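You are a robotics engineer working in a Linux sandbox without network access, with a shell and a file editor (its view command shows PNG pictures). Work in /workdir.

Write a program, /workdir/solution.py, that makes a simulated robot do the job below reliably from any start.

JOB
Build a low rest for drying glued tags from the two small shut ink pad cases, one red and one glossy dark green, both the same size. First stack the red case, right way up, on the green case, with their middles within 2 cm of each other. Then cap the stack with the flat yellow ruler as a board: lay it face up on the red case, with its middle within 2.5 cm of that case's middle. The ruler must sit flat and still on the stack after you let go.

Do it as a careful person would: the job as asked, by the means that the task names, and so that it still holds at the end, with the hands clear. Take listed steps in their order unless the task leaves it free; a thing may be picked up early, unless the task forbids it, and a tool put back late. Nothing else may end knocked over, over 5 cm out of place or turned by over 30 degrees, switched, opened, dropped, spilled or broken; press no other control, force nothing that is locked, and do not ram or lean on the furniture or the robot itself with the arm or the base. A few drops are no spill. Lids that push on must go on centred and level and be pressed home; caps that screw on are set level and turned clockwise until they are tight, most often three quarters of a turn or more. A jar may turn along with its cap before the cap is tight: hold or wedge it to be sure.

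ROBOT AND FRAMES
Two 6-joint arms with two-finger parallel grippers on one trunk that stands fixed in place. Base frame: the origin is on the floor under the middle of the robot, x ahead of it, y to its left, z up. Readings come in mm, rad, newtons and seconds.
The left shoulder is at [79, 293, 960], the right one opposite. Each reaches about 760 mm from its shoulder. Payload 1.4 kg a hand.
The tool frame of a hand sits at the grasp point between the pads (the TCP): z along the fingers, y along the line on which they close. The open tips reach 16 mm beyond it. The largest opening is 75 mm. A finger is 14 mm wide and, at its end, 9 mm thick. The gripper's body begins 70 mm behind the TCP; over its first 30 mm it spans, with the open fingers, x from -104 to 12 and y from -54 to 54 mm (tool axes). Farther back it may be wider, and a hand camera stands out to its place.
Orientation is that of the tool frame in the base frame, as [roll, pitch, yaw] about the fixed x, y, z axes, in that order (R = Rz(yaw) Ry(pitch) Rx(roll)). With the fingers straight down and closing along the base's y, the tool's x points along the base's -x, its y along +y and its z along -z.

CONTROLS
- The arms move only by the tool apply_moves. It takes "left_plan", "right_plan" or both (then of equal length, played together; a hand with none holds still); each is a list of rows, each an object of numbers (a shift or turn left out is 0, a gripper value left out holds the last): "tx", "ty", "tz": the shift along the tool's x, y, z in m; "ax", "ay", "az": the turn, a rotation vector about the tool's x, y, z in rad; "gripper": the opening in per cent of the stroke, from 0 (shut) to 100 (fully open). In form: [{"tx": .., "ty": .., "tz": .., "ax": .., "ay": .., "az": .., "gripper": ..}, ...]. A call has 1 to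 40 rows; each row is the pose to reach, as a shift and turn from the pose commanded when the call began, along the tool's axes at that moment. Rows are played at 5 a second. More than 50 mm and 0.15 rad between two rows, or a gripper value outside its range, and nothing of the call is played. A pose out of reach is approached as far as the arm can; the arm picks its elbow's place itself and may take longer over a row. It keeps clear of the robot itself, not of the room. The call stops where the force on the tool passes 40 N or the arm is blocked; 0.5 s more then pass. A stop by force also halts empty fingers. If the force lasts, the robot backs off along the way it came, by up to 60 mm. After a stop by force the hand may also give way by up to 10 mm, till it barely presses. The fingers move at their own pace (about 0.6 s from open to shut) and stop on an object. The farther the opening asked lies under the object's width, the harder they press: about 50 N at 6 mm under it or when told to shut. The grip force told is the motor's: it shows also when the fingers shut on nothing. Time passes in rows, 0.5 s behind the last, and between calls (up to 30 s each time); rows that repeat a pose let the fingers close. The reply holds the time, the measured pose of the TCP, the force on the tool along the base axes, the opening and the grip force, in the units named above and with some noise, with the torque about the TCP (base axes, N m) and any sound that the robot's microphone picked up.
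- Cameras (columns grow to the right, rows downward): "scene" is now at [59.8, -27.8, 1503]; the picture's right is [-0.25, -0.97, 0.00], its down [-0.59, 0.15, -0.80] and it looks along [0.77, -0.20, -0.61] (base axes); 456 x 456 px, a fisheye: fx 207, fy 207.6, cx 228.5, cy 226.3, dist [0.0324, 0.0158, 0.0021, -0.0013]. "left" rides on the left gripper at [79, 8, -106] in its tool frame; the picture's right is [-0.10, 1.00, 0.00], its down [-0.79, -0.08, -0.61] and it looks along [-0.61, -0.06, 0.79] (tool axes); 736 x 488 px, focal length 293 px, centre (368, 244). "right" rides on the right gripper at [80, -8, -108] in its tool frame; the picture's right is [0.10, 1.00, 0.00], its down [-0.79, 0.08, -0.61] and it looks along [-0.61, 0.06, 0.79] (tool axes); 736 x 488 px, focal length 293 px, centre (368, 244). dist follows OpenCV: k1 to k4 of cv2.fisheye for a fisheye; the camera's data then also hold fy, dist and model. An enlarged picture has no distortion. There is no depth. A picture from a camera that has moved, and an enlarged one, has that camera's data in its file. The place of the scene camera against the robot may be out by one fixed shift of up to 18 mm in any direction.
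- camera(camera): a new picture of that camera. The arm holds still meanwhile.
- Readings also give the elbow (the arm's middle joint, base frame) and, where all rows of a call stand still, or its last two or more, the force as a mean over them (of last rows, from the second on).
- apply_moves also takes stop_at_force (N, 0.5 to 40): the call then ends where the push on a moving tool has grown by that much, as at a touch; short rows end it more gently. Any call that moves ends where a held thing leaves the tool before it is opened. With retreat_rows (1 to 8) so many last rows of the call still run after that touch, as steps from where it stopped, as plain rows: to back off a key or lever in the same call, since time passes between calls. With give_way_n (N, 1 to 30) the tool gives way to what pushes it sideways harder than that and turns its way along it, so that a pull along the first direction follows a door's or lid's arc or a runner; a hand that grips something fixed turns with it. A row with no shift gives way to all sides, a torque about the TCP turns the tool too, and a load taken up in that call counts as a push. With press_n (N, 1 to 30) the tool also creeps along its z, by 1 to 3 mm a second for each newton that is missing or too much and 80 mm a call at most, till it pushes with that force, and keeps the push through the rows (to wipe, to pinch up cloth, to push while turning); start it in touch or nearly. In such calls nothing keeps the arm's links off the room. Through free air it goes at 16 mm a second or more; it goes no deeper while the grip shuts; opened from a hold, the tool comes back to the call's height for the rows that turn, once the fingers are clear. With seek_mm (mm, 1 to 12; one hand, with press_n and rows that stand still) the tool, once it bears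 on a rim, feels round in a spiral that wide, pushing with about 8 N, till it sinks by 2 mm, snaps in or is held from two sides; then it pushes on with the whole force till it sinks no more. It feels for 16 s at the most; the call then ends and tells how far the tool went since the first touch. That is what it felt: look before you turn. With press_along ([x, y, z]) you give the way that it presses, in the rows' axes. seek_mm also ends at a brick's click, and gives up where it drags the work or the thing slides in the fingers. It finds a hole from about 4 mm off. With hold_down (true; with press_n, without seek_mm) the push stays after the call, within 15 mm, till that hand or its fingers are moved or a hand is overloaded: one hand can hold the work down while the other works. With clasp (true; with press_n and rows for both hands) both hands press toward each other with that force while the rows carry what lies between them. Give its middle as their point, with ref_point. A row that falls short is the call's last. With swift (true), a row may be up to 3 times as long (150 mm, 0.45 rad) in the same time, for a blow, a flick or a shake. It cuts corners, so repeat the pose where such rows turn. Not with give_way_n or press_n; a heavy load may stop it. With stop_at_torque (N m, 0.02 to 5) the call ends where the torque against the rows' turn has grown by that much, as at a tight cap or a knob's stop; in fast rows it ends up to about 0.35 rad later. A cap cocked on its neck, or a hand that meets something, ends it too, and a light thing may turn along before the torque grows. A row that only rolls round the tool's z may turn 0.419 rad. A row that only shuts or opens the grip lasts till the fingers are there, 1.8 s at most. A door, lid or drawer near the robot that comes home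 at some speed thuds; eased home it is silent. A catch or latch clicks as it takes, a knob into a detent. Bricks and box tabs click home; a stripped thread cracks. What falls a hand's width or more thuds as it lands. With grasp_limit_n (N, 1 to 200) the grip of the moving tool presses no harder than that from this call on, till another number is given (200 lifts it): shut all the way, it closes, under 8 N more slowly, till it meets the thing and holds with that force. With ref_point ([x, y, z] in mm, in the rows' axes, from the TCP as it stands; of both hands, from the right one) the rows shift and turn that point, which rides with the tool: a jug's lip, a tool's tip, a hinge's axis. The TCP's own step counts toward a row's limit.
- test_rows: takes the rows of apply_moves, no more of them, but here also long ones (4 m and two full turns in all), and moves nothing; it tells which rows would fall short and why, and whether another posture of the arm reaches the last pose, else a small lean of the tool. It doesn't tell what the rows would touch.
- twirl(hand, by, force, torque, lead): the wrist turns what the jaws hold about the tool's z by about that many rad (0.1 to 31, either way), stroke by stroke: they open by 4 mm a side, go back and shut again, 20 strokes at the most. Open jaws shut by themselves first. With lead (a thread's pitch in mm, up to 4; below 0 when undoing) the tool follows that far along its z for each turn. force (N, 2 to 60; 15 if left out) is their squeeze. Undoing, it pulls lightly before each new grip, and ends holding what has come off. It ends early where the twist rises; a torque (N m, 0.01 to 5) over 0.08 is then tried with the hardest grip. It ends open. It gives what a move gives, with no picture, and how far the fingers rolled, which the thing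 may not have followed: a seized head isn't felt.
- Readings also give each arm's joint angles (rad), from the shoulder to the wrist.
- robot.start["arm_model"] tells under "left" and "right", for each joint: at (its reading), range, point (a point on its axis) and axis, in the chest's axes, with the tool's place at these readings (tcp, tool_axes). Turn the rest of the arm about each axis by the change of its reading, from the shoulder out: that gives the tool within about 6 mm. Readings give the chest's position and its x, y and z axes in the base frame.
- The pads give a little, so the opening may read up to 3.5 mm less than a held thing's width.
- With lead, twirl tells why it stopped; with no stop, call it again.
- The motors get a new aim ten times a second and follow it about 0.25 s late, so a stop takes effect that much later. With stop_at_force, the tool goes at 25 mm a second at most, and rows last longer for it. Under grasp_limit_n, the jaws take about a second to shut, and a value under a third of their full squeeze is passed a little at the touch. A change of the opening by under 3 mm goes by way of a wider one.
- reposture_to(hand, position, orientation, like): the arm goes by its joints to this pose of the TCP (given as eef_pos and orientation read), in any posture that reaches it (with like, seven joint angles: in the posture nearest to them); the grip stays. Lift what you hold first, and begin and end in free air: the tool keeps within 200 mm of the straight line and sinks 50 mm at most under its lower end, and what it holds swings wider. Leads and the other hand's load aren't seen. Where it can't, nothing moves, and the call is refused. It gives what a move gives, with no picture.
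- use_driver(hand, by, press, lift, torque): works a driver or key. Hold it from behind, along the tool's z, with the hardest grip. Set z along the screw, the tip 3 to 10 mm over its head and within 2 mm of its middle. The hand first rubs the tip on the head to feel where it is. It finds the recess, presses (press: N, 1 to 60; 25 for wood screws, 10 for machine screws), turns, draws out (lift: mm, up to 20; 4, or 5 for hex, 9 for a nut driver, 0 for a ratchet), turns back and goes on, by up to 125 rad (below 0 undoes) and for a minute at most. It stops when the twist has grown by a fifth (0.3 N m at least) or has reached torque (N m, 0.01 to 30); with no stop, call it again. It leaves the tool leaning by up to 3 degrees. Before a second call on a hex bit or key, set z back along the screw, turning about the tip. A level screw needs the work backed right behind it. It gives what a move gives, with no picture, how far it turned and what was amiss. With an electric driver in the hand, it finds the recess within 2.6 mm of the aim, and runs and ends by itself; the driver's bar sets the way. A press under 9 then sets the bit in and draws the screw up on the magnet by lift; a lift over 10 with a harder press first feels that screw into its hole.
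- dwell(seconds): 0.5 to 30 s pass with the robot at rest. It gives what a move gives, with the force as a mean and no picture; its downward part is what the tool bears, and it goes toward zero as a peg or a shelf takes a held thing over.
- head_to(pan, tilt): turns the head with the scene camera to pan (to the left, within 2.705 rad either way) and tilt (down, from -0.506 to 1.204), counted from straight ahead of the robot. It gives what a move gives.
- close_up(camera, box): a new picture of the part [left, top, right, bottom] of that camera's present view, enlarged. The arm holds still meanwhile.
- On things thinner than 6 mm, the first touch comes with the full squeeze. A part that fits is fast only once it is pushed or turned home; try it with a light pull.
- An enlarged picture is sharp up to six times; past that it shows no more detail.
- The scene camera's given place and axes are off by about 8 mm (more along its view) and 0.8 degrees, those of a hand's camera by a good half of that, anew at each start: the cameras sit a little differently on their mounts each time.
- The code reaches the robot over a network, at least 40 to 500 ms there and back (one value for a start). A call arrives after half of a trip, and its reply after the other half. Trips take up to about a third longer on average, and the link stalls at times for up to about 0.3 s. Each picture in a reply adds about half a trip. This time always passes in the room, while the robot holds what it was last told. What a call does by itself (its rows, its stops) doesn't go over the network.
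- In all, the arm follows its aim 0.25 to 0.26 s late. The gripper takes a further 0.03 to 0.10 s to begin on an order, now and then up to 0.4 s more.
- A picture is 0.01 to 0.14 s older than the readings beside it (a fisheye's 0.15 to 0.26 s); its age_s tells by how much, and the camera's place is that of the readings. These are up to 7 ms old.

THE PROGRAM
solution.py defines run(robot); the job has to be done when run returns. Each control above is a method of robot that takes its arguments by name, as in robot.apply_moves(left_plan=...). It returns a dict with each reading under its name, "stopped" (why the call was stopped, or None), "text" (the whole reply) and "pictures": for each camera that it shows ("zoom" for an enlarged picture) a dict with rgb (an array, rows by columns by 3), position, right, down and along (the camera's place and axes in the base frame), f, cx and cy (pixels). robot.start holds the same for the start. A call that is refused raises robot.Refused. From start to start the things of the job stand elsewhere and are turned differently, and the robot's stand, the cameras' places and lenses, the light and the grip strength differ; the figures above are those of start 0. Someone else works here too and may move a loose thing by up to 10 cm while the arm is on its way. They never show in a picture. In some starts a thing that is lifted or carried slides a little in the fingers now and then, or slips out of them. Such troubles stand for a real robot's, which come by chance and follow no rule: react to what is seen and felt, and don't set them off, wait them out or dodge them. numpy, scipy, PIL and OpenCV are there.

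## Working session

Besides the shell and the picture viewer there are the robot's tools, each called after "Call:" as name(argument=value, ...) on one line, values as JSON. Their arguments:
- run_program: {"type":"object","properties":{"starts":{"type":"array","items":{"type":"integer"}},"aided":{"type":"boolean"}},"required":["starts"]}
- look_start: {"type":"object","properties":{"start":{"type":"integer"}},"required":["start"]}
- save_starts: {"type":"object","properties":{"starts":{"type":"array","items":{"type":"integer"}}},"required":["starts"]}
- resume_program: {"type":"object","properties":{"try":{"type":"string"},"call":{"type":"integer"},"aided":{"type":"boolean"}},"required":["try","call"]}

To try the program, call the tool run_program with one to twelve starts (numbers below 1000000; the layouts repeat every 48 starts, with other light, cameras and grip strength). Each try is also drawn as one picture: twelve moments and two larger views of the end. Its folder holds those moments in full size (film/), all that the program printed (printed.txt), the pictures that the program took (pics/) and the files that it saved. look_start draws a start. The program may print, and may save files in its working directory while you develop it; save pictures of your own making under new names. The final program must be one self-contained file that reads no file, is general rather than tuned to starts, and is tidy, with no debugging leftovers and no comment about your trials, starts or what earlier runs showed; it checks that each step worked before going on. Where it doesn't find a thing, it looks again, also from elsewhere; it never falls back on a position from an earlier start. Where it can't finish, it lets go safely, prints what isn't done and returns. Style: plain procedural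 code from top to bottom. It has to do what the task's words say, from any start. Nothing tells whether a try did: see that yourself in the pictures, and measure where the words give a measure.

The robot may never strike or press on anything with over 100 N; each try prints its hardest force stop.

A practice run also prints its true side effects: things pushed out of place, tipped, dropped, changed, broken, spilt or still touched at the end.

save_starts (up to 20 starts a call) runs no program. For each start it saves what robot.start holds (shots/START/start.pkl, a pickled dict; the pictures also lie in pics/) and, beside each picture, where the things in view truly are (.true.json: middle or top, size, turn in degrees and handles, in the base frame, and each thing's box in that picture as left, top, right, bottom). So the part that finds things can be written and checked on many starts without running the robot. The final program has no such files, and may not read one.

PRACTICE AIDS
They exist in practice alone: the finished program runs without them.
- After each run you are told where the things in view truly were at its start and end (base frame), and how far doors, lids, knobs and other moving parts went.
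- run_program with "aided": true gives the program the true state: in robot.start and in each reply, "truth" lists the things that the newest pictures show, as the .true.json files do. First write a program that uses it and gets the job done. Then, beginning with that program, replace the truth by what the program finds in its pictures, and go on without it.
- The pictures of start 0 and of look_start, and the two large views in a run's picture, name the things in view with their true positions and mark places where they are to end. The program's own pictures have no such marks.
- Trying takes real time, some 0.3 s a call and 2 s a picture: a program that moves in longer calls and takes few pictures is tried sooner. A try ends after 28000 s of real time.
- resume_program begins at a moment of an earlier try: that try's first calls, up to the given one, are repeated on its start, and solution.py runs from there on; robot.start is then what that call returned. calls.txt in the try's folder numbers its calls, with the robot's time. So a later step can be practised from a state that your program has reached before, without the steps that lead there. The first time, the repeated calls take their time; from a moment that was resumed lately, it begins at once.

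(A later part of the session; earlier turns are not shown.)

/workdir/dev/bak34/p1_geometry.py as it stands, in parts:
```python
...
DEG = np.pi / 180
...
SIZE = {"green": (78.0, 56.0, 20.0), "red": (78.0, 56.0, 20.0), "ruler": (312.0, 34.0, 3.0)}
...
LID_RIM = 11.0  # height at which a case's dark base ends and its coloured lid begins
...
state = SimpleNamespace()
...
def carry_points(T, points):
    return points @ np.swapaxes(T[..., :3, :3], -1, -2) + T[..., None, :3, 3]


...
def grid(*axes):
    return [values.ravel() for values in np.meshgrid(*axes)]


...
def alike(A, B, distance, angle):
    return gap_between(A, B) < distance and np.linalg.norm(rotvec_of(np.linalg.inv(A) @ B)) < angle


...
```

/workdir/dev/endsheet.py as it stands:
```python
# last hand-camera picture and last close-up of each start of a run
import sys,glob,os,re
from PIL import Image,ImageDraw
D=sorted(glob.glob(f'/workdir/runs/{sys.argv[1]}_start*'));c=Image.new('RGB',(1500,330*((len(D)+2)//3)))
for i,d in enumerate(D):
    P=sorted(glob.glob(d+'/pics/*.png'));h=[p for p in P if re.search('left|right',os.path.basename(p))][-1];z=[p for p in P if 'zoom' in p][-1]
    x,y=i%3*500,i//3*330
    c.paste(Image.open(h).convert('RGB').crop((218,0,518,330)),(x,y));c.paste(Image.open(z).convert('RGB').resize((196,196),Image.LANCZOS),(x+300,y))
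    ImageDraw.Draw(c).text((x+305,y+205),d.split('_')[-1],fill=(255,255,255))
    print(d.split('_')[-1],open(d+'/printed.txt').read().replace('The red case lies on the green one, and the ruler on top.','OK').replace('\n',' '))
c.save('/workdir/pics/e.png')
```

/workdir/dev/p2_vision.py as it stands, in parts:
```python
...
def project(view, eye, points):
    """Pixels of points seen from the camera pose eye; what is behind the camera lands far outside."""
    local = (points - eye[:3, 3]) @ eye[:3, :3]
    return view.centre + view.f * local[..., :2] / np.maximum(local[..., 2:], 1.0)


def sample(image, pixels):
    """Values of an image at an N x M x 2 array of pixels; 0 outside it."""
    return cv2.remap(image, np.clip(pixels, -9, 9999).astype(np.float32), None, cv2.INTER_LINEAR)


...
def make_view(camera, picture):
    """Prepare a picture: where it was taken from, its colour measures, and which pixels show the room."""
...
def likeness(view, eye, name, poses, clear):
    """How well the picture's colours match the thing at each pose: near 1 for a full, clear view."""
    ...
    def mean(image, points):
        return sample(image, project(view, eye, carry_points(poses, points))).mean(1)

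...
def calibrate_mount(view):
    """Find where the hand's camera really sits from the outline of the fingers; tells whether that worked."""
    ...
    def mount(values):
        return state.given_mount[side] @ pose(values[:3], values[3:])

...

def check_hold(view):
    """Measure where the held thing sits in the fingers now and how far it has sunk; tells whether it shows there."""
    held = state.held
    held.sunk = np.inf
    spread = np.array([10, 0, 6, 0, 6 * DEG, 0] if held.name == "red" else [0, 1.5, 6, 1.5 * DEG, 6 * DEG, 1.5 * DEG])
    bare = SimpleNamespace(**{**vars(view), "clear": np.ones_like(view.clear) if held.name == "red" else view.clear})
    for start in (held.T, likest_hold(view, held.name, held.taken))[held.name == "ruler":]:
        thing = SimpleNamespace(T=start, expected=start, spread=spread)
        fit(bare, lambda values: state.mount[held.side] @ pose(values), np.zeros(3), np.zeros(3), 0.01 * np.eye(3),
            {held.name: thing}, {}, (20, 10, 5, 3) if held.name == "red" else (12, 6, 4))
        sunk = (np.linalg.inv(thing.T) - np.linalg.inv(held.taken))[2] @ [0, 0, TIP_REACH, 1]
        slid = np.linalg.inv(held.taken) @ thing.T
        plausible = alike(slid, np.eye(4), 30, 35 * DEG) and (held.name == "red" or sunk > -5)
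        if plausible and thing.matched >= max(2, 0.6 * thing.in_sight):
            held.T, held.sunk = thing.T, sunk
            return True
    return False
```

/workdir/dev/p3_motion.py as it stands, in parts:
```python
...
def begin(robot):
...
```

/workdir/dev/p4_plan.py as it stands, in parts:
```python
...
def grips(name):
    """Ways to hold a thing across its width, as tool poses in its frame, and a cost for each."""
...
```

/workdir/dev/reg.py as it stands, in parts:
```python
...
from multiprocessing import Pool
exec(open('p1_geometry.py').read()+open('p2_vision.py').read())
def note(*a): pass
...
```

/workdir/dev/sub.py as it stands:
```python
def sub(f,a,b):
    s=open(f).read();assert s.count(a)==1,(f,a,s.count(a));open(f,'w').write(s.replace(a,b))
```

View /workdir/pics/c.png

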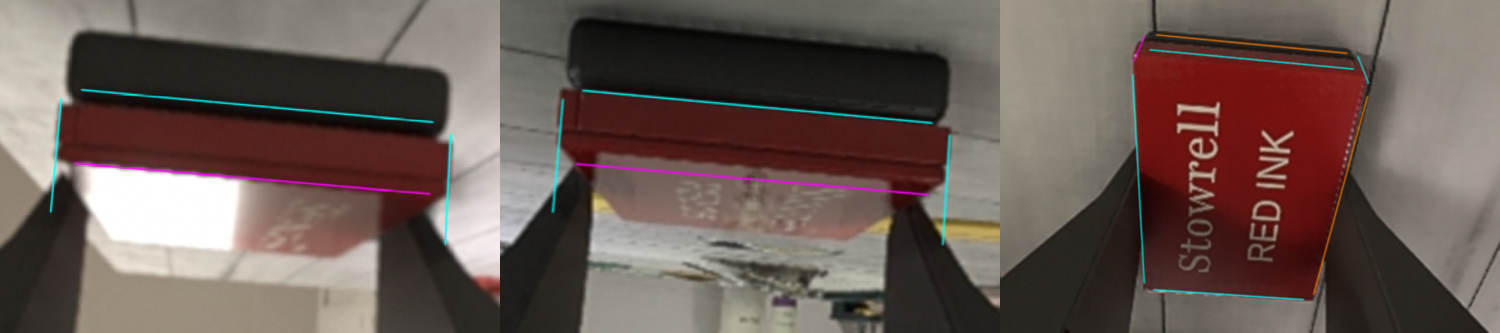

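```bash
cd /workdir/dev; python - <<'E'
import pickle,numpy as np
R=pickle.load(open('shut.pkl','rb'))
a=np.array([[(abs(r[6][0])-39)/max(r[6][2],1),r[5].min()] for r in R if r[2] and r[0][-3:] not in('213','217','155')])
for lo,hi in ((-9,0),(0,.25),(.25,.4),(.4,.5),(.5,.7),(.7,1),(1,2),(2,99)):
    m=(a[:,0]>=lo)&(a[:,0]<hi)
    if m.any(): print(lo,hi,m.sum(),a[m,1].min().round(2),np.median(a[m,1]).round(2))
E
PYTHONPATH=. python - <<'E'
from sub import sub
sub('p2_vision.py','''def check_hold(view):''','''def base_shows(view, T):
    """Tells whether the dark base of a case held at T is right under its lid, as far as the hand's camera can see."""
    eye, (length, width, _) = state.mount[view.camera], SIZE["red"]
    x, _, height = (np.linalg.inv(T) @ eye)[:3, 3]
    z, y = grid(np.linspace(3, LID_RIM - 2, 4), np.linspace(4 - width / 2, width / 2 - 4, 15))
    wall = carry_points(T, np.c_[0 * y + np.sign(x) * length / 2, y, z]).reshape(3, -1, 3)
    return abs(x) - length / 2 < 0.45 * height or sample(view.dark, project(view, eye, wall)).mean(1).min() > 0.4


def check_hold(view):''')
sub('p2_vision.py','''        plausible = alike(slid, np.eye(4), 30, 35 * DEG) and (held.name == "red" or sunk > -5)
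        if plausible and thing.matched >= max(2, 0.6 * thing.in_sight):''','''        plausible = base_shows(view, thing.T) if held.name == "red" else sunk > -5
        if plausible and alike(slid, np.eye(4), 30, 35 * DEG) and thing.matched >= max(2, 0.6 * thing.in_sight):''')
E
cat > hang.py <<'E'
# replay hold checks on the pictures of an unaided try: hang.py RUN START SIDE first-open-picture picture...
import pickle,sys,json
from PIL import Image
exec(''.join(open(f).read() for f in('p1_geometry.py','p2_vision.py','p3_motion.py','p4_plan.py')))
def note(*a): pass
run,start,side=sys.argv[1:4]
begin(SimpleNamespace(start=pickle.load(open(f'../shots/{start}/start.pkl','rb'))))
state.reply=dict(state.reply)
def view(n,w):
    p=f'../runs/{run}_start{start}/pics/{n}_{side}';pic=json.load(open(p+'.json'));pic['rgb']=np.array(Image.open(p+'.png').convert('RGB'))
    state.reply[side+'_gripper_width']=w;return make_view(side,pic)
print('calibrated',calibrate_mount(view(sys.argv[4],75)))
v=view(sys.argv[5],55);best=None
for g in grips('red')[0]:
    T=np.linalg.inv(g);sc=likeness(v,state.mount[side],'red',T[None],np.ones_like(v.clear))[0]
    if best is None or sc>best[0]: best=sc,T
state.held=SimpleNamespace(side=side,name='red',T=best[1],taken=best[1]);print(check_hold(v));state.held.taken=state.held.T
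new=base_shows;T0=state.held.T
for f in (lambda v,T:True),new:
    base_shows=f;state.held.T=T0
    print([(n,check_hold(view(n,55)),round(float(state.held.sunk),1)) for n in sys.argv[6:]])
E
python hang.py 038 560 right 013 031 037 039 042 049; python hang.py 038 560 right 013 098 104 106 109 123; python hang.py 037 544 right 013 031 036 039 048;  timeout 500 python reg.py -n held 022 023 024 025 026 029 032 033 035 2>&1 | grep -v " 0 failed" | cut -c1-110 | head -40
```

```text
0.25 0.4 10 0.45 0.91
0.5 0.7 14 0.97 1.0
0.7 1 38 0.97 1.0
1 2 95 0.91 1.0
2 99 212 0.87 1.0
calibrated True
True
[('037', True, -0.7), ('039', True, -1.2), ('042', True, -2.0), ('049', False, inf)]
[('037', False, inf), ('039', False, inf), ('042', False, inf), ('049', False, inf)]
calibrated True
True
[('104', True, 0.1), ('106', True, 0.4), ('109', True, 0.5), ('123', True, 1.1)]
[('104', True, 0.1), ('106', True, 0.4), ('109', True, 0.5), ('123', True, 1.1)]
calibrated True
True
[('036', False, inf), ('039', False, inf), ('048', False, inf)]
[('036', False, inf), ('039', False, inf), ('048', False, inf)]
023_start105: 10 looks, 1 failed
  80 left held was False now False inhand [80.1 -0.  14.1] pitch -49.9 yaw -0.0 roll -0.0
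025_start155: 15 looks, 2 failed
  63 right held was False now False inhand [-9.4 -0.  15.7] pitch 140.3 yaw -0.0 roll 0.0
  65 right held was False now False inhand [-9.4 -0.  15.7] pitch 140.3 yaw -0.0 roll 0.0
025_start158: 10 looks, 1 failed
  79 left held was False now False inhand [82.3 -0.  13.3] pitch -50.5 yaw 0.0 roll -0.0
026_start213: 17 looks, 4 failed
  88 right held was True now False inhand [13.   0.  14.7] pitch -47.5 yaw -0.0 roll 0.0
  90 right held was True now False inhand [12.8  0.  16.4] pitch -47.7 yaw -0.0 roll 0.0
  92 right held was True now True inhand [13.1  0.  23.5] pitch -43.8 yaw 0.0 roll 0.0 diff [-2.6  0.  -6.6] [
  105 right held was True now True inhand [13.5  0.  24.9] pitch -47.5 yaw 0.0 roll 0.0 diff [-1.5  0.  -8.2] 
  107 right held was False now False inhand [13.1  0.  16. ] pitch -50.1 yaw -0.0 roll 0.0
  119 right held was True now False inhand [13.1  0.  16. ] pitch -50.1 yaw -0.0 roll 0.0
026_start217: 24 looks, 5 failed
  59 right held was False now False inhand [-13.9   0.   15.3] pitch 130.5 yaw -0.0 roll -0.0
  61 right held was True now False inhand [-13.9   0.   15.3] pitch 130.5 yaw -0.0 roll -0.0
  104 right held was False now False inhand [-15.8   0.   15.6] pitch 130.2 yaw 0.0 roll -0.0
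  106 right held was False now False inhand [-15.8   0.   15.6] pitch 130.2 yaw 0.0 roll -0.0
  115 right held was True now False inhand [-15.8   0.   15.6] pitch 130.2 yaw 0.0 roll -0.0
033_start269: 19 looks, 2 failed
  84 right held was False now False inhand [ 8.8  0.  16.5] pitch -40.4 yaw -0.0 roll 0.0
  137 right held was False now False inhand [ 8.9 -0.  16.3] pitch -40.1 yaw -0.0 roll -0.0
```

```bash
cd /workdir/dev; ls; cat final.py | head -60; ls /workdir; ls /workdir/tries 2>/dev/null | tail -20
```

```text
acc.py
ba.pkl
ba.py
ba2.py
bad.pkl
bak27
bak28
bak34
base.py
ch.py
cov.py
dbg.py
e1.py
e2.py
e3.py
e4.py
e5.py
e6.py
e7.py
e8.py
e9.py
edge.py
edge2.py
ef.py
em.py
ends.py
endsheet.py
face.py
far.py
fe.py
feas.py
fin.py
final.py
final_034.py
final_036.py
fit_005_start0.pkl
fit_005_start12.pkl
fm.pkl
fm.py
fm2.py
fr.py
hang.py
hr.py
hv.py
ims.pkl
kin.py
last.py
lay.pkl
look.py
low.py
mc.py
mer.pkl
mer.py
mk.sh
moves.py
mv.py
n.sh
ov.py
p1_geometry.py
p2_old.py
p2_old.txt
p2_vision.py
p3_motion.py
p4_plan.py
p5_job.py
pk.pkl
pk.py
pl.py
rc.py
rc2.py
reach.py
reg.py
replay.py
s.sh
sheet.py
show.py
shut.pkl
shut.py
sub.py
t.py
t1.py
tb.py
two.sh
v1.py
vp.py
wrap.py
import re,ast,sys
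src=''.join(open(f).read() for f in('p1_geometry.py','p2_vision.py','p3_motion.py','p4_plan.py','p5_job.py'))
out=''.join(l for l in src.splitlines(True) if not re.match(r'\s*(if loose: )?note\(|\s*thing\.dbg',l))
assert 'note(' not in out and 'dbg' not in out and 'truth' not in out
open(sys.argv[1] if len(sys.argv)>1 else '../solution.py','w').write(out)
t=ast.parse(out)
loads={n.id for n in ast.walk(t) if isinstance(n,ast.Name) and isinstance(n.ctx,ast.Load)}
for n in t.body:
    if isinstance(n,ast.FunctionDef):
        if n.name not in loads and n.name!='run': print('unused def',n.name)
        ld={m.id for m in ast.walk(n) if isinstance(m,ast.Name) and isinstance(m.ctx,ast.Load)}
        for m in ast.walk(n):
            if isinstance(m,ast.Name) and isinstance(m.ctx,ast.Store) and m.id not in ld and m.id!='_': print('unused local',n.name,m.id)
            if isinstance(m,ast.arg) and m.arg not in ld: print('unused arg',n.name,m.arg)
    if isinstance(n,ast.Assign):
        for m in ast.walk(n):
            if isinstance(m,ast.Name) and isinstance(m.ctx,ast.Store) and m.id not in loads: print('unused',m.id)
st={n.attr for n in ast.walk(t) if isinstance(n,ast.Attribute) and isinstance(n.ctx,ast.Store)}
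print('attrs never read',st-{n.attr for n in ast.walk(t) if isinstance(n,ast.Attribute) and isinstance(n.ctx,ast.Load)})
L=out.splitlines();print(len(L),'lines;',sum(len(l)>120 for l in L),'over 120')
dev
pics
runs
shots
solution.py
start0
summ.py
```

```bash
cd /workdir/dev; python final.py; diff final_036.py ../solution.py; ls ../runs | tail -15; python endsheet.py 038
```

```text
attrs never read set()
1500 lines; 0 over 120
791a792,800
> def base_shows(view, T):
>     """Tells whether the dark base of a case held at T is right under its lid, as far as the hand's camera can see."""
>     eye, (length, width, _) = state.mount[view.camera], SIZE["red"]
>     x, _, height = (np.linalg.inv(T) @ eye)[:3, 3]
>     z, y = grid(np.linspace(3, LID_RIM - 2, 4), np.linspace(4 - width / 2, width / 2 - 4, 15))
>     wall = carry_points(T, np.c_[0 * y + np.sign(x) * length / 2, y, z]).reshape(3, -1, 3)
>     return abs(x) - length / 2 < 0.45 * height or sample(view.dark, project(view, eye, wall)).mean(1).min() > 0.4
> 
> 
804,805c813,814
<         plausible = alike(slid, np.eye(4), 30, 35 * DEG) and (held.name == "red" or sunk > -5)
<         if plausible and thing.matched >= max(2, 0.6 * thing.in_sight):
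---
>         plausible = base_shows(view, thing.T) if held.name == "red" else sunk > -5
>         if plausible and alike(slid, np.eye(4), 30, 35 * DEG) and thing.matched >= max(2, 0.6 * thing.in_sight):
037_start558
037_start559
038_start560
038_start562
038_start563
038_start565
038_start566
038_start567
038_start568
038_start570
038_start571
038_start572
038_start573
038_start575
rep
start560 The red case doesn't sit well in the fingers; laying it down for a new grip. OK 
start562 Lost hold of the red case. Lost hold of the ruler. OK 
start563 OK 
start565 OK 
start566 Lost hold of the red case. Lost hold of the ruler. OK 
start567 OK 
start568 The red case doesn't sit well in the fingers; laying it down for a new grip. OK 
start570 Lost hold of the ruler. OK 
start571 OK 
start572 OK 
start573 OK 
start575 OK 
```

```bash
cd /workdir; sed -n 1,520p solution.py
```

```text
"""Stack the red ink pad case on the green one, then cap the stack with the ruler.

The program works in rounds. The head camera finds the three things, the next carry is chosen from
how they lie, and a hand makes it under its own camera. It ends when a survey shows the rest standing.

Lengths are in mm and angles in rad. A pose is a 4 x 4 matrix in the base frame. A thing's
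frame lies in the middle of its underside, with x along its length.
"""
from types import SimpleNamespace

import cv2
import numpy as np
from scipy.optimize import linprog
from scipy.spatial.transform import Rotation

DEG = np.pi / 180
UP = np.array([0.0, 0.0, 1.0])

# The workplace.
TABLE = 760.0
SIZE = {"green": (78.0, 56.0, 20.0), "red": (78.0, 56.0, 20.0), "ruler": (312.0, 34.0, 3.0)}
TITLE = {"green": "the green case", "red": "the red case", "ruler": "the ruler"}
BELOW = {"green": (), "red": ("green",), "ruler": ("green", "red")}  # what a thing can lie on
LID_RIM = 11.0  # height at which a case's dark base ends and its coloured lid begins

# The robot.
SHOULDER = {"left": np.array([60.0, 300.0, 960.0]), "right": np.array([60.0, -300.0, 960.0])}
OTHER = {"left": "right", "right": "left"}
SHOULDER_OUT, UPPER_ARM, FOREARM, ELBOW_BEND, WRIST_LINK = 20.0, 264.0, 252.3, 0.2403, 74.0
WRIST_IN_TOOL = np.array([-44.0, 0.0, -166.4])
PLATE = np.array([[x, y, 855] for x in (-150, 172) for y in (-400, 400)], float)  # what the arms stand on
STROKE = 75.0
# Finger geometry in tool axes, with y counted outward from the pad.
FINGER_EDGES = np.array([  # two ends of a visible edge, and the way into the finger
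    [[6.1, 0.2, 12.1], [-2.1, 0.0, 11.4], [0, 1, 0]],
    [[-6.6, -0.1, 8.3], [-25.4, 0.5, -13.0], [0, 1, 0]],
    [[7.5, 3.2, 9.5], [7.5, 7.3, -13.1], [0, -1, 0]],
    [[7.7, 8.3, -17.4], [7.7, 14.8, -32.9], [0, -1, 0]]])
FINGER_HULL = np.array([[7, 0, 12], [-3, 0, 12], [7, 3, 11], [8, 8, -15], [8, 31, -70],
                        [8, 0, -70], [-25, 0, -13], [-66, 0, -70]], float)
BODY_HULL = np.array([[x, y, z] for x in (-104, -18) for y in (-54, 54) for z in (-68, -100)], float)

TIP_REACH, TIP_HALF_WIDTH = 14.0, 6.0
# Balls (x, y, z, radius) that fill a finger, and the gripper's body with its camera.
FINGER_BALLS = np.array([[3, 4, 11, 4], [-3, 4, 11, 4], [2, 6, -8, 6], [-15, 6, -10, 6],
                         [-2, 10, -35, 10], [-33, 10, -35, 10]])
BODY_BALLS = np.array([[x, y, -84, 18] for x in (-88, -46, -4) for y in (-38, 0, 38)]
                      + [[80, y, -107, 16] for y in (-8, 8)])

# How things are taken.
OPENING = {"red": STROKE, "ruler": 50.0}
GRIP_RANGE = {"red": 22.0, "ruler": 60.0}  # how far from its middle a thing is still well held
TIP_CLEARANCE = {"red": 3.0, "ruler": 0.0}  # height of the fingertips over the thing's underside
LIFT = {"red": 40.0, "ruler": 70.0}
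DETOUR_COST = 3.0
ROUNDS = 16

# Expected errors: of the head camera's axes and place; of an arm's joint offsets and place, and their drift.
HEAD_SPREAD = np.array([0.7 * DEG, 0.7 * DEG, 0.7 * DEG, 10.0, 10.0, 14.0])
ARM_SPREAD = np.array([1.0 * DEG, 3.5 * DEG, 3.0 * DEG, 4.5 * DEG, 20.0, 20.0, 10.0])
ARM_DRIFT = np.array([0.2 * DEG, 0.5 * DEG, 0.5 * DEG, 0.5 * DEG, 2.5, 2.5, 2.5])

state = SimpleNamespace()


# ---------------------------------------------------------------- geometry

def pose(position=(0, 0, 0), rotvec=(0, 0, 0)):
    T = np.eye(4)
    T[:3, :3] = cv2.Rodrigues(np.array(rotvec, float))[0]
    T[:3, 3] = position
    return T


def flat_pose(x, y, z, yaw):
    """Level pose or, from arrays, a whole array of them."""
    x, y, z, yaw = np.broadcast_arrays(x, y, z, yaw)
    T = np.zeros(x.shape + (4, 4))
    T[..., 0, 0] = T[..., 1, 1] = np.cos(yaw)
    T[..., 1, 0], T[..., 0, 1] = np.sin(yaw), -np.sin(yaw)
    T[..., 2, 2] = T[..., 3, 3] = 1
    T[..., 0, 3], T[..., 1, 3], T[..., 2, 3] = x, y, z
    return T


def turn_about(point, rotvec):
    return pose(point, rotvec) @ pose(-point)


def raised(T, height):
    return pose(height * UP) @ T


def carry_points(T, points):
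    return points @ np.swapaxes(T[..., :3, :3], -1, -2) + T[..., None, :3, 3]


def rotvec_of(T):
    return Rotation.from_matrix(T[:3, :3]).as_rotvec()


def heading(T):
    """Direction on the table that is square to the pose's y axis."""
    return np.arctan2(-T[..., 0, 1], T[..., 1, 1])


def wrap(angle, period=2 * np.pi):
    return (angle + period / 2) % period - period / 2


def corners(name):
    length, width, height = SIZE[name]
    return np.array([[i * length / 2, j * width / 2, k * height] for i in (-1, 1) for j in (-1, 1) for k in (0, 1)])


def grid(*axes):
    return [values.ravel() for values in np.meshgrid(*axes)]


def gap_between(A, B):
    """Level distance between the origins of two poses."""
    return np.linalg.norm(A[..., :2, 3] - B[..., :2, 3], axis=-1)


def alike(A, B, distance, angle):
    return gap_between(A, B) < distance and np.linalg.norm(rotvec_of(np.linalg.inv(A) @ B)) < angle


def is_level(T):
    return T[2, 2] > np.cos(0.3 * DEG)


def resting(name, T):
    """The pose in which a thing lies at the place and heading of T: on the table, on another, or leaning on it."""
    length, width, _ = SIZE[name]
    level = flat_pose(*T[:2, 3], TABLE, heading(T))
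    x, y = grid(np.linspace(-length / 2, length / 2, int(length / 4)), np.linspace(-width / 2, width / 2, 9))
    points, floor = carry_points(level, np.c_[x, y, 0 * x]), np.zeros(len(x))
    for other in set(BELOW[name]) & set(state.things):
        local = carry_points(np.linalg.inv(state.things[other]), points)
        over = (np.abs(local[:, :2]) < np.array(SIZE[other][:2]) / 2 - 3).all(1)
        floor = np.maximum(floor, over * (SIZE[other][2] - local[:, 2]))
    if not floor.any():
        return level
    rise, roll, height = linprog([0, 0, 1], -np.c_[x, y, np.ones(len(x))], -floor, bounds=(None, None)).x
    return level @ pose(height * UP, [np.arctan(roll), -np.arctan(rise), 0])


# ---------------------------------------------------------------- arm model

def wrist_axes(side, T):
    """Wrist centre, outward direction of the arm, and the wrist's pitch and yaw axes."""
    centre = T[..., :3, :3] @ WRIST_IN_TOOL + T[..., :3, 3]
    out = (centre - SHOULDER[side]) * [1, 1, 0]
    out /= np.linalg.norm(out, axis=-1, keepdims=True)
    pitch_axis = np.cross(UP, out)
    yaw_axis = np.cross(pitch_axis, T[..., :3, 2])
    return centre, out, pitch_axis, yaw_axis / np.linalg.norm(yaw_axis, axis=-1, keepdims=True)


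def bend(side, T, angles):
    """The tool's pose after turning the shoulder's yaw and the three wrist joints by these angles."""
    centre, _, pitch_axis, yaw_axis = wrist_axes(side, T)
    hinge = centre - WRIST_LINK * np.cross(yaw_axis, pitch_axis)
    return (turn_about(SHOULDER[side], angles[0] * UP) @ turn_about(hinge, angles[1] * pitch_axis)
            @ turn_about(centre, angles[2] * yaw_axis) @ turn_about(centre, angles[3] * T[:3, 2]) @ T)


def true_pose(side, read, error):
    """Where the tool is when it reads so; error holds four joint offsets and a shift."""
    return pose(error[4:]) @ bend(side, read, error[:4])


def read_pose(side, true):
    error = state.error[side]
    return bend(side, pose(-error[4:]) @ true, -error[:4])


def joint_room(side, T, as_read=False):
    """How far these tool poses are from the arm's limits, in mm of reach; a degree counts as 1.5 mm."""
    error = 0 * state.error[side] if as_read else state.error[side]
    centre, out, pitch_axis, yaw_axis = wrist_axes(side, pose(-error[4:]) @ T)
    x_axis, z_axis = T[..., :3, 0], T[..., :3, 2]
    pitch = np.arctan2((z_axis * out).sum(-1), z_axis[..., 2]) % (2 * np.pi)
    yaw = np.arcsin(np.clip((z_axis * pitch_axis).sum(-1), -1, 1))
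    roll = np.arctan2((np.cross(yaw_axis, x_axis) * z_axis).sum(-1), (yaw_axis * x_axis).sum(-1))
    arm = centre - SHOULDER[side]
    ahead = (arm * out).sum(-1) - SHOULDER_OUT - WRIST_LINK * np.sin(pitch)
    above = arm[..., 2] - WRIST_LINK * np.cos(pitch)
    span = np.hypot(ahead, above)
    elbow = np.arccos(np.clip((span ** 2 - UPPER_ARM ** 2 - FOREARM ** 2) / (2 * UPPER_ARM * FOREARM), -1, 1))
    lift = np.arctan2(ahead, above) - np.arctan2(FOREARM * np.sin(elbow), UPPER_ARM + FOREARM * np.cos(elbow))
    angles = np.minimum.reduce([1.536 - abs(pitch - lift - elbow - ELBOW_BEND - error[1]),
                                1.35 - abs(yaw + error[2]), 2.059 - abs(roll - error[3])])
    return np.minimum.reduce([UPPER_ARM + FOREARM - span, ahead - 120, 1.5 * angles / DEG])


# ---------------------------------------------------------------- pictures

def lens_pose(picture):
    T = np.eye(4)
    T[:3] = np.column_stack([picture[key] for key in ("right", "down", "along", "position")])
    return T


def tool_reading(side, reply):
    return pose(reply[side + "_eef_pos"], Rotation.from_euler("xyz", reply[side + "_orientation"]).as_rotvec())


def camera_pose(view, error):
    """Pose of the view's camera under this estimate of the head's or the arm's error."""
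    if view.camera == "scene":
        return view.read @ pose(error[3:], error[:3])
    return true_pose(view.camera, view.read, error) @ state.mount[view.camera]


def project(view, eye, points):
    """Pixels of points seen from the camera pose eye; what is behind the camera lands far outside."""
    local = (points - eye[:3, 3]) @ eye[:3, :3]
    return view.centre + view.f * local[..., :2] / np.maximum(local[..., 2:], 1.0)


def sample(image, pixels):
    """Values of an image at an N x M x 2 array of pixels; 0 outside it."""
    return cv2.remap(image, np.clip(pixels, -9, 9999).astype(np.float32), None, cv2.INTER_LINEAR)


def on_plane(view, eye, pixels, height):
    rays = np.c_[(pixels - view.centre) / view.f, np.ones(len(pixels))] @ eye[:3, :3].T
    return eye[:2, 3] + rays[:, :2] * (height - eye[2, 3]) / np.minimum(rays[:, 2:], -1e-3)


def cover(view, eye, hulls, clear, pen=5):
    """Copy of the mask clear with the outlines of these convex point sets blanked."""
    clear = clear.copy()
    for points in hulls:
        share = np.linspace(0, 1, 17)[:, None, None, None]
        points = (points[:, None] * share + points[None] * (1 - share)).reshape(-1, 3)
        points = points[(points - eye[:3, 3]) @ eye[:3, 2] > 8]
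        if len(points) > 2:
            outline = cv2.convexHull(np.rint(project(view, eye, points)).astype(np.int32))
            cv2.fillConvexPoly(clear, outline, 0)
            cv2.polylines(clear, [outline], True, 0, pen)
    return clear


def finger_points(points, opening, sign):
    return (points + [0, opening / 2, 0]) * [1, sign, 1]


def past_gripper(view, opening):
    hulls = [finger_points(FINGER_HULL, opening, sign) for sign in (-1, 1)] + [BODY_HULL]
    return cover(view, state.mount[view.camera], hulls, np.ones(view.shape, np.float32))


def make_view(camera, picture):
    """Prepare a picture: where it was taken from, its colour measures, and which pixels show the room."""
    rgb = cv2.GaussianBlur(picture["rgb"].astype(np.float32), (0, 0), 0.8)
    view = SimpleNamespace(camera=camera, rgb=rgb, shape=rgb.shape[:2], f=picture["f"], read=lens_pose(picture),
                           centre=np.array([picture["cx"], picture["cy"]]), clear=np.ones(rgb.shape[:2], np.float32))
    if camera != "scene":
        view.read = view.read @ np.linalg.inv(state.given_mount[camera])
        view.clear = past_gripper(view, state.reply[camera + "_gripper_width"])
    eye = camera_pose(view, state.error[camera])
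    rows, columns = np.nonzero(view.clear[::6, ::6])
    near = np.linalg.norm(on_plane(view, eye, 6.0 * np.c_[columns, rows], TABLE) - eye[:2, 3], axis=1) < 900
    logs = np.log(rgb + 10)
    tones = logs[6 * rows, 6 * columns][near if near.sum() > 50 else slice(None)]
    greyness = tones.mean(1) - 3 * np.ptp(tones, axis=1)
    r, g, b = cv2.split(logs - np.median(tones[greyness >= np.quantile(greyness, 0.6)], axis=0))
    view.light = (r + g + b) / 3
    view.tint = {"red": r - g - 0.8 * np.maximum(g - b, 0), "green": 1.5 * (g - r),
                 "ruler": 0.7 * (g - b - 1.5 * np.abs(r - g - 0.1))}
    view.colour = {name: np.clip((tint - 0.12) / 0.3, 0, 1) for name, tint in view.tint.items()}
    view.dark = np.clip((-view.light - 0.45) / 0.4, 0, 1) * (1 - np.maximum(view.colour["red"], view.colour["green"]))
    around = cv2.medianBlur(cv2.resize(np.uint8(np.clip(128 + 100 * view.light, 0, 255)), None, fx=0.125, fy=0.125), 31)
    around = (cv2.resize(around, view.shape[::-1]).astype(np.float32) - 128) / 100
    view.glare = np.clip((view.light - around - 0.06) / 0.12, 0, 1)
    view.blinding = np.clip((rgb.min(-1) - 235) / 15, -9, 1)
    view.face = {name: np.minimum(colour + 0.7 * view.glare, 1) for name, colour in view.colour.items()}
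    odd = (np.ptp([r, g, b], axis=0) > 0.16) | (np.abs(view.light - around) > 0.25)
    view.bare = 1 - cv2.medianBlur(np.uint8(odd), 5).astype(np.float32)
    return view


def hidden_by(view, eye, name, T, others):
    """Mask of the pixels in which this thing is not covered by the robot or by a higher or nearer thing."""
    def rank(key, pose_):
        return pose_[2, 3] + SIZE[key][2] - 0.002 * gap_between(pose_, eye)
    hulls = [carry_points(other, corners(key)) for key, other in others.items()
             if key != name and rank(key, other) > rank(name, T)]
    return cover(view, eye, hulls + [PLATE], view.clear)


# ---------------------------------------------------------------- rough search by colour

def sides(name):
    """Outward normal, direction, distance from the middle and half length of a thing's four sides."""
    length, width, _ = SIZE[name]
    x, y = np.eye(3)[:2]
    return [(x, y, length / 2, width / 2), (y, x, width / 2, length / 2),
            (-x, y, length / 2, width / 2), (-y, x, width / 2, length / 2)]


def top_points(name):
    length, width, height = SIZE[name]
    return np.array([[x, y, height] for x in np.linspace(3 - length / 2, length / 2 - 3, 2 + int(length / 15))
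                     for y in np.linspace(3 - width / 2, width / 2 - 3, 1 + int(width / 15))])


def likeness(view, eye, name, poses, clear):
    """How well the picture's colours match the thing at each pose: near 1 for a full, clear view."""
    colour, dark, face = view.colour[name] * clear, view.dark * clear, view.face[name] * clear
    solid = face if name == "ruler" else np.maximum(face, dark)

    def mean(image, points):
        return sample(image, project(view, eye, carry_points(poses, points))).mean(1)

    score = mean(face, top_points(name))
    towards = np.einsum("nij,ni->nj", poses[:, :3, :3], eye[:3, 3] - poses[:, :3, 3])
    walls, shown = 0, 1e-6
    for normal, along, distance, half in sides(name):
        line = normal * distance + np.linspace(3 - half, half - 3, 2 + int(half / 12))[:, None] * along
        facing = np.maximum(towards @ normal - distance, 0) * half
        before, behind = mean(solid, line + 5 * normal), mean(solid, line + 4 * normal + SIZE[name][2] * UP)
        score -= 0.2 * np.where(facing > 0, before, behind)
        if name != "ruler":
            past_ends = normal * distance + np.outer([-half - 5, half + 5], along) + 5 * UP
            wall = 0.6 * mean(dark, line + 5 * UP) + 0.4 * mean(colour, line + 16 * UP) - 0.2 * mean(dark, past_ends)
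            walls += facing * wall
            shown += facing
    return score if name == "ruler" else (score + walls / shown) / 2


def climb(view, eye, name, clear, start, reach, steps):
    """The likest level pose within reach (along, across, turn) of start, and its likeness."""
    best, reach = start, np.array(reach, float)
    for _ in range(3):
        along, across, turn = grid(*map(np.linspace, -reach, reach, steps))
        poses = best @ flat_pose(along, across, 0, turn)
        scores = likeness(view, eye, name, poses, clear) - 1e-4 * gap_between(poses, start)
        best = poses[scores.argmax()]
        reach, steps = 1.5 * reach / (np.array(steps) - 1), (5, 5, 5)
    return scores.max(), best


def along_ruler(view, eye, T, clear, places):
    """For these places on the ruler's line: how much it looks like a ruler there, and how well they show.

    Where glare takes its colour, the ruler is still yellower or brighter than what lies to both sides.
    """
    x, y = np.meshgrid(places, [-9.0, 9.0, -25.0, 25.0])
    pixels = project(view, eye, carry_points(T, np.stack([x, y, 0 * x + SIZE["ruler"][2]], -1)))
    images = view.colour["ruler"], view.tint["ruler"], view.light, clear
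    colour, tint, light, shown = (sample(image, pixels) for image in images)
    stands_out = (tint[:2].mean(0) - tint[2:]) / 0.15 + np.maximum(light[:2].mean(0) - light[2:], 0) / 0.25
    resolved = np.minimum(2 * np.linalg.norm(np.gradient(pixels[0], axis=0), axis=1), 1)
    return np.maximum(colour[:2].mean(0), np.clip(stands_out * shown[2:], 0, 1).min(0)), shown[:2].min(0) * resolved


def runs_on(view, eye, T, clear, slack):
    """Tells whether the ruler's yellow goes on for more than slack past an end of the pose T."""
    x, y = grid(SIZE["ruler"][0] / 2 + np.r_[0, slack:slack + 16:3], [-6.0, 6.0])
    for sign in (-1, 1):
        pixels = project(view, eye, carry_points(T, np.c_[sign * x, y, 0 * x + SIZE["ruler"][2]])).reshape(2, -1, 2)
        shown = (sample(clear, pixels) > 0.99) & (np.linalg.norm(pixels - pixels[:, :1], axis=-1) > 5)
        if shown.sum() > 3 and sample(view.colour["ruler"], pixels)[shown].mean() > 0.5:
            return True
    return False


def far_end(view, eye, T, sign):
    """How far beyond its place at T the ruler's end on this side of x lies; 0 unless that is plain to see."""
    beyond = np.arange(-60, 61, 2.0)
    likely, _ = along_ruler(view, eye, T, view.clear, sign * (SIZE["ruler"][0] / 2 + beyond))
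    cut = 10 + np.argmax(np.cumsum(likely - 0.5)[10:-10])
    plain = likely[:cut - 1].min() > 0.8 and likely[cut + 2:].mean() < 0.2 and abs(beyond[cut]) > 7
    return np.clip(beyond[cut], -22, 22) if plain else 0.0


def refine(view, eye, name, clear, start):
    """The likest pose close to start, and its likeness."""
    if name != "ruler":
        return climb(view, eye, name, clear, start, (30, 30, 9 * DEG), (9, 9, 3))
    _, start = climb(view, eye, name, clear, start, (30, 30, 9 * DEG), (3, 13, 11))
    shifts, half = np.arange(-100, 101, 2), SIZE[name][0] / 2
    likely, shown = along_ruler(view, eye, start, clear, np.arange(-100 - half, 101 + half, 2))
    gains = np.convolve((likely - 0.5) * shown, np.ones(len(likely) - len(shifts) + 1), "valid")
    start = start @ flat_pose(shifts[np.argmax(gains - 0.02 * np.abs(shifts))], 0, 0, 0)
    return climb(view, eye, name, clear, start, (0, 2, 0.5 * DEG), (2, 3, 3))


def lifted(view, eye, name, clear, flat):
    """Poses in which a thing could rest that looks as if it lay on the table at flat, with their likeness."""
    found = []
    for height in np.arange(1 + 2 * len(BELOW[name])) * SIZE["red"][2] / 2:
        ray = eye[:3, 3] - flat[:3, 3]
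        T = resting(name, pose(ray * height / ray[2]) @ flat)
        if abs(T[2, 3] - TABLE - height) < 8:
            score, T = refine(view, eye, name, clear, T)
            found.append((score, resting(name, T)))
    return found


def search(view, eye, name, clear, near=None):
    """Likely poses of a thing, near a pose or anywhere in reach, with their likeness; best first."""
    mask = cv2.morphologyEx(np.uint8(view.colour[name] * clear > 0.5), cv2.MORPH_CLOSE, np.ones((5, 5), np.uint8))
    _, labels, stats, _ = cv2.connectedComponentsWithStats(mask)
    found, blobs = [], 0
    for label in 1 + np.argsort(-stats[1:, cv2.CC_STAT_AREA])[:25]:
        points = on_plane(view, eye, np.argwhere(labels == label)[:, ::-1], TABLE + SIZE[name][2])
        middle = np.median(points, axis=0)
        if near is None:
            wanted = blobs < 8 and min(np.linalg.norm(middle - shoulder[:2]) for shoulder in SHOULDER.values()) < 820
        else:
            wanted = blobs < 2 and np.linalg.norm(middle - near[:2, 3]) < 150 + SIZE[name][0] / 2
        if not wanted or len(points) < 12:
            continue
        blobs += 1
        if name == "ruler":
            axis = np.linalg.eigh(np.cov(points.T))[1][:, 1]
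            start = flat_pose(*middle, TABLE, np.arctan2(axis[1], axis[0]))
            found.append(climb(view, eye, name, clear, start, (140, 15, 6 * DEG), (29, 7, 7)))
        else:
            for yaw in (0, 60 * DEG, 120 * DEG):
                start = flat_pose(*middle, TABLE, yaw)
                found.append(climb(view, eye, name, clear, start, (40, 40, 24 * DEG), (11, 11, 5)))
    found = [item for score, T in found if score > 0.25 for item in lifted(view, eye, name, clear, T)]
    return sorted(found, key=lambda item: -item[0])


# ---------------------------------------------------------------- fine fit to edges

def ruler_outline(towards):
    """Edges of the ruler, whose rim is rounded, seen from this point of its own frame."""
    radius, edges = SIZE["ruler"][2] / 2, []
    for normal, along, distance, half in sides("ruler"):
        rim = normal * (distance - radius) + radius * UP
        out = normal * max(towards[2] - radius, 1.0) - UP * ((towards - rim) @ normal)
        out /= np.linalg.norm(out)
        if distance < half or out[2] < np.cos(18 * DEG):  # the far end can't be made out at a grazing angle
            edges.append((rim + radius * out + np.outer([3 - half, half - 3], along), -out, "rim", 0.4))
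    return edges


def outline(name, towards):
    """Edges of a thing seen from this point of its own frame: (ends, way inward, look, play in mm)."""
    if name == "ruler":
        return ruler_outline(towards)
    height = SIZE[name][2]
    edges, facing = [], []
    for index, (normal, along, distance, half) in enumerate(sides(name)):
        ends = normal * (distance - 0.2) + np.outer([3 - half, half - 3], along)
        slope = (towards @ normal - distance) / max(towards[2], 1.0)
        facing.append(slope > 0)
        if slope <= 0:
            if towards[2] > height + 0.12 * np.linalg.norm(towards[:2]):
                edges.append((ends + (height - 0.8) * UP, -normal, "top", 0.3))
        else:
            if index % 2 == 0:
                edges.append((ends + LID_RIM * UP, UP, "colour", 0.3))
            elif slope < 1.0:  # the lid has no rim on its hinge side, which may be either long side
                edges.append((ends + (LID_RIM + 3) * UP, UP, "colour", 0.3 + 3 * np.sin(np.arctan(slope))))
            if slope > 0.25:
                edges.append((ends - 0.3 * normal + 0.5 * UP, UP, "dark", 0.4))
    for index, (normal, _, distance, _) in enumerate(sides(name)):
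        other, _, other_distance, _ = sides(name)[index - 1]
        if facing[index] != facing[index - 1]:
            corner = normal * (distance - 0.4) + other * (other_distance - 0.4)
            inward = -other if facing[index] else -normal
            edges.append((corner + np.outer([2, height - 2], UP), inward, "dark", 0.6))
    return edges


def edge_samples(view, eye, ends, T, clear, count):
    """Points of an edge, and their pixels, spread evenly over what shows of it; None if that is too little."""
    points = ends[0] + np.linspace(0, 1, 300)[:, None] * (ends[1] - ends[0])
    pixels = project(view, eye, carry_points(T, points))
    inside = (pixels > 3).all(1) & (pixels < np.array(view.shape[::-1]) - 4).all(1)
    shown = inside & (sample(clear, pixels[None])[0] > 0.99)
    length = np.cumsum(shown * np.linalg.norm(np.gradient(pixels, axis=0), axis=1))
    if shown.mean() < 0.1 or length[-1] < 9:
        return None
    chosen = np.searchsorted(length, (np.arange(count) + 0.5) / count * length[-1])
    return points[chosen], pixels[chosen]


def find_edge(view, eye, name, edge, T, clear, radius):
    """Look for an edge within radius pixels of where it should be.

    Gives None if it is out of sight, else a record whose pixels are None if nothing is there.
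    """
    ends, inward, look, play = edge
    count = 24
    samples = edge_samples(view, eye, ends, T, clear, count)
    if samples is None:
        return None
    points, pixels = samples
    run = pixels[-1] - pixels[0]
    share = (pixels - pixels[0]) @ run / (run @ run)
    normal = np.array([run[1], -run[0]]) / np.linalg.norm(run)
    if (project(view, eye, carry_points(T, points[:1] + inward))[0] - pixels[0]) @ normal > 0:
        normal = -normal
    record = SimpleNamespace(name=name, normal=normal, pixels=None)

    offsets = np.arange(-radius - 4, radius + 5)
    across = np.clip(pixels[:, None] + offsets[:, None] * normal, 0, np.array(view.shape[::-1]) - 1)

    def slope(image):
        return np.gradient(sample(image, across), axis=1)

    if look == "dark":
        strength = np.maximum(slope(view.light), 0) / 0.15
    elif look == "rim":
        strength = np.maximum(-slope(np.minimum(view.tint[name], 0.4)) / 0.05, -1.5 * slope(view.face[name])).clip(0)
    elif look == "top":
        strength = np.maximum(-slope(np.maximum(view.tint[name], view.blinding)), 0) / 0.1
        strength += 1.5 * np.maximum(-slope(view.glare), 0)
    else:
        strength = np.maximum(-slope(view.tint[name]), 0) / 0.1
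```

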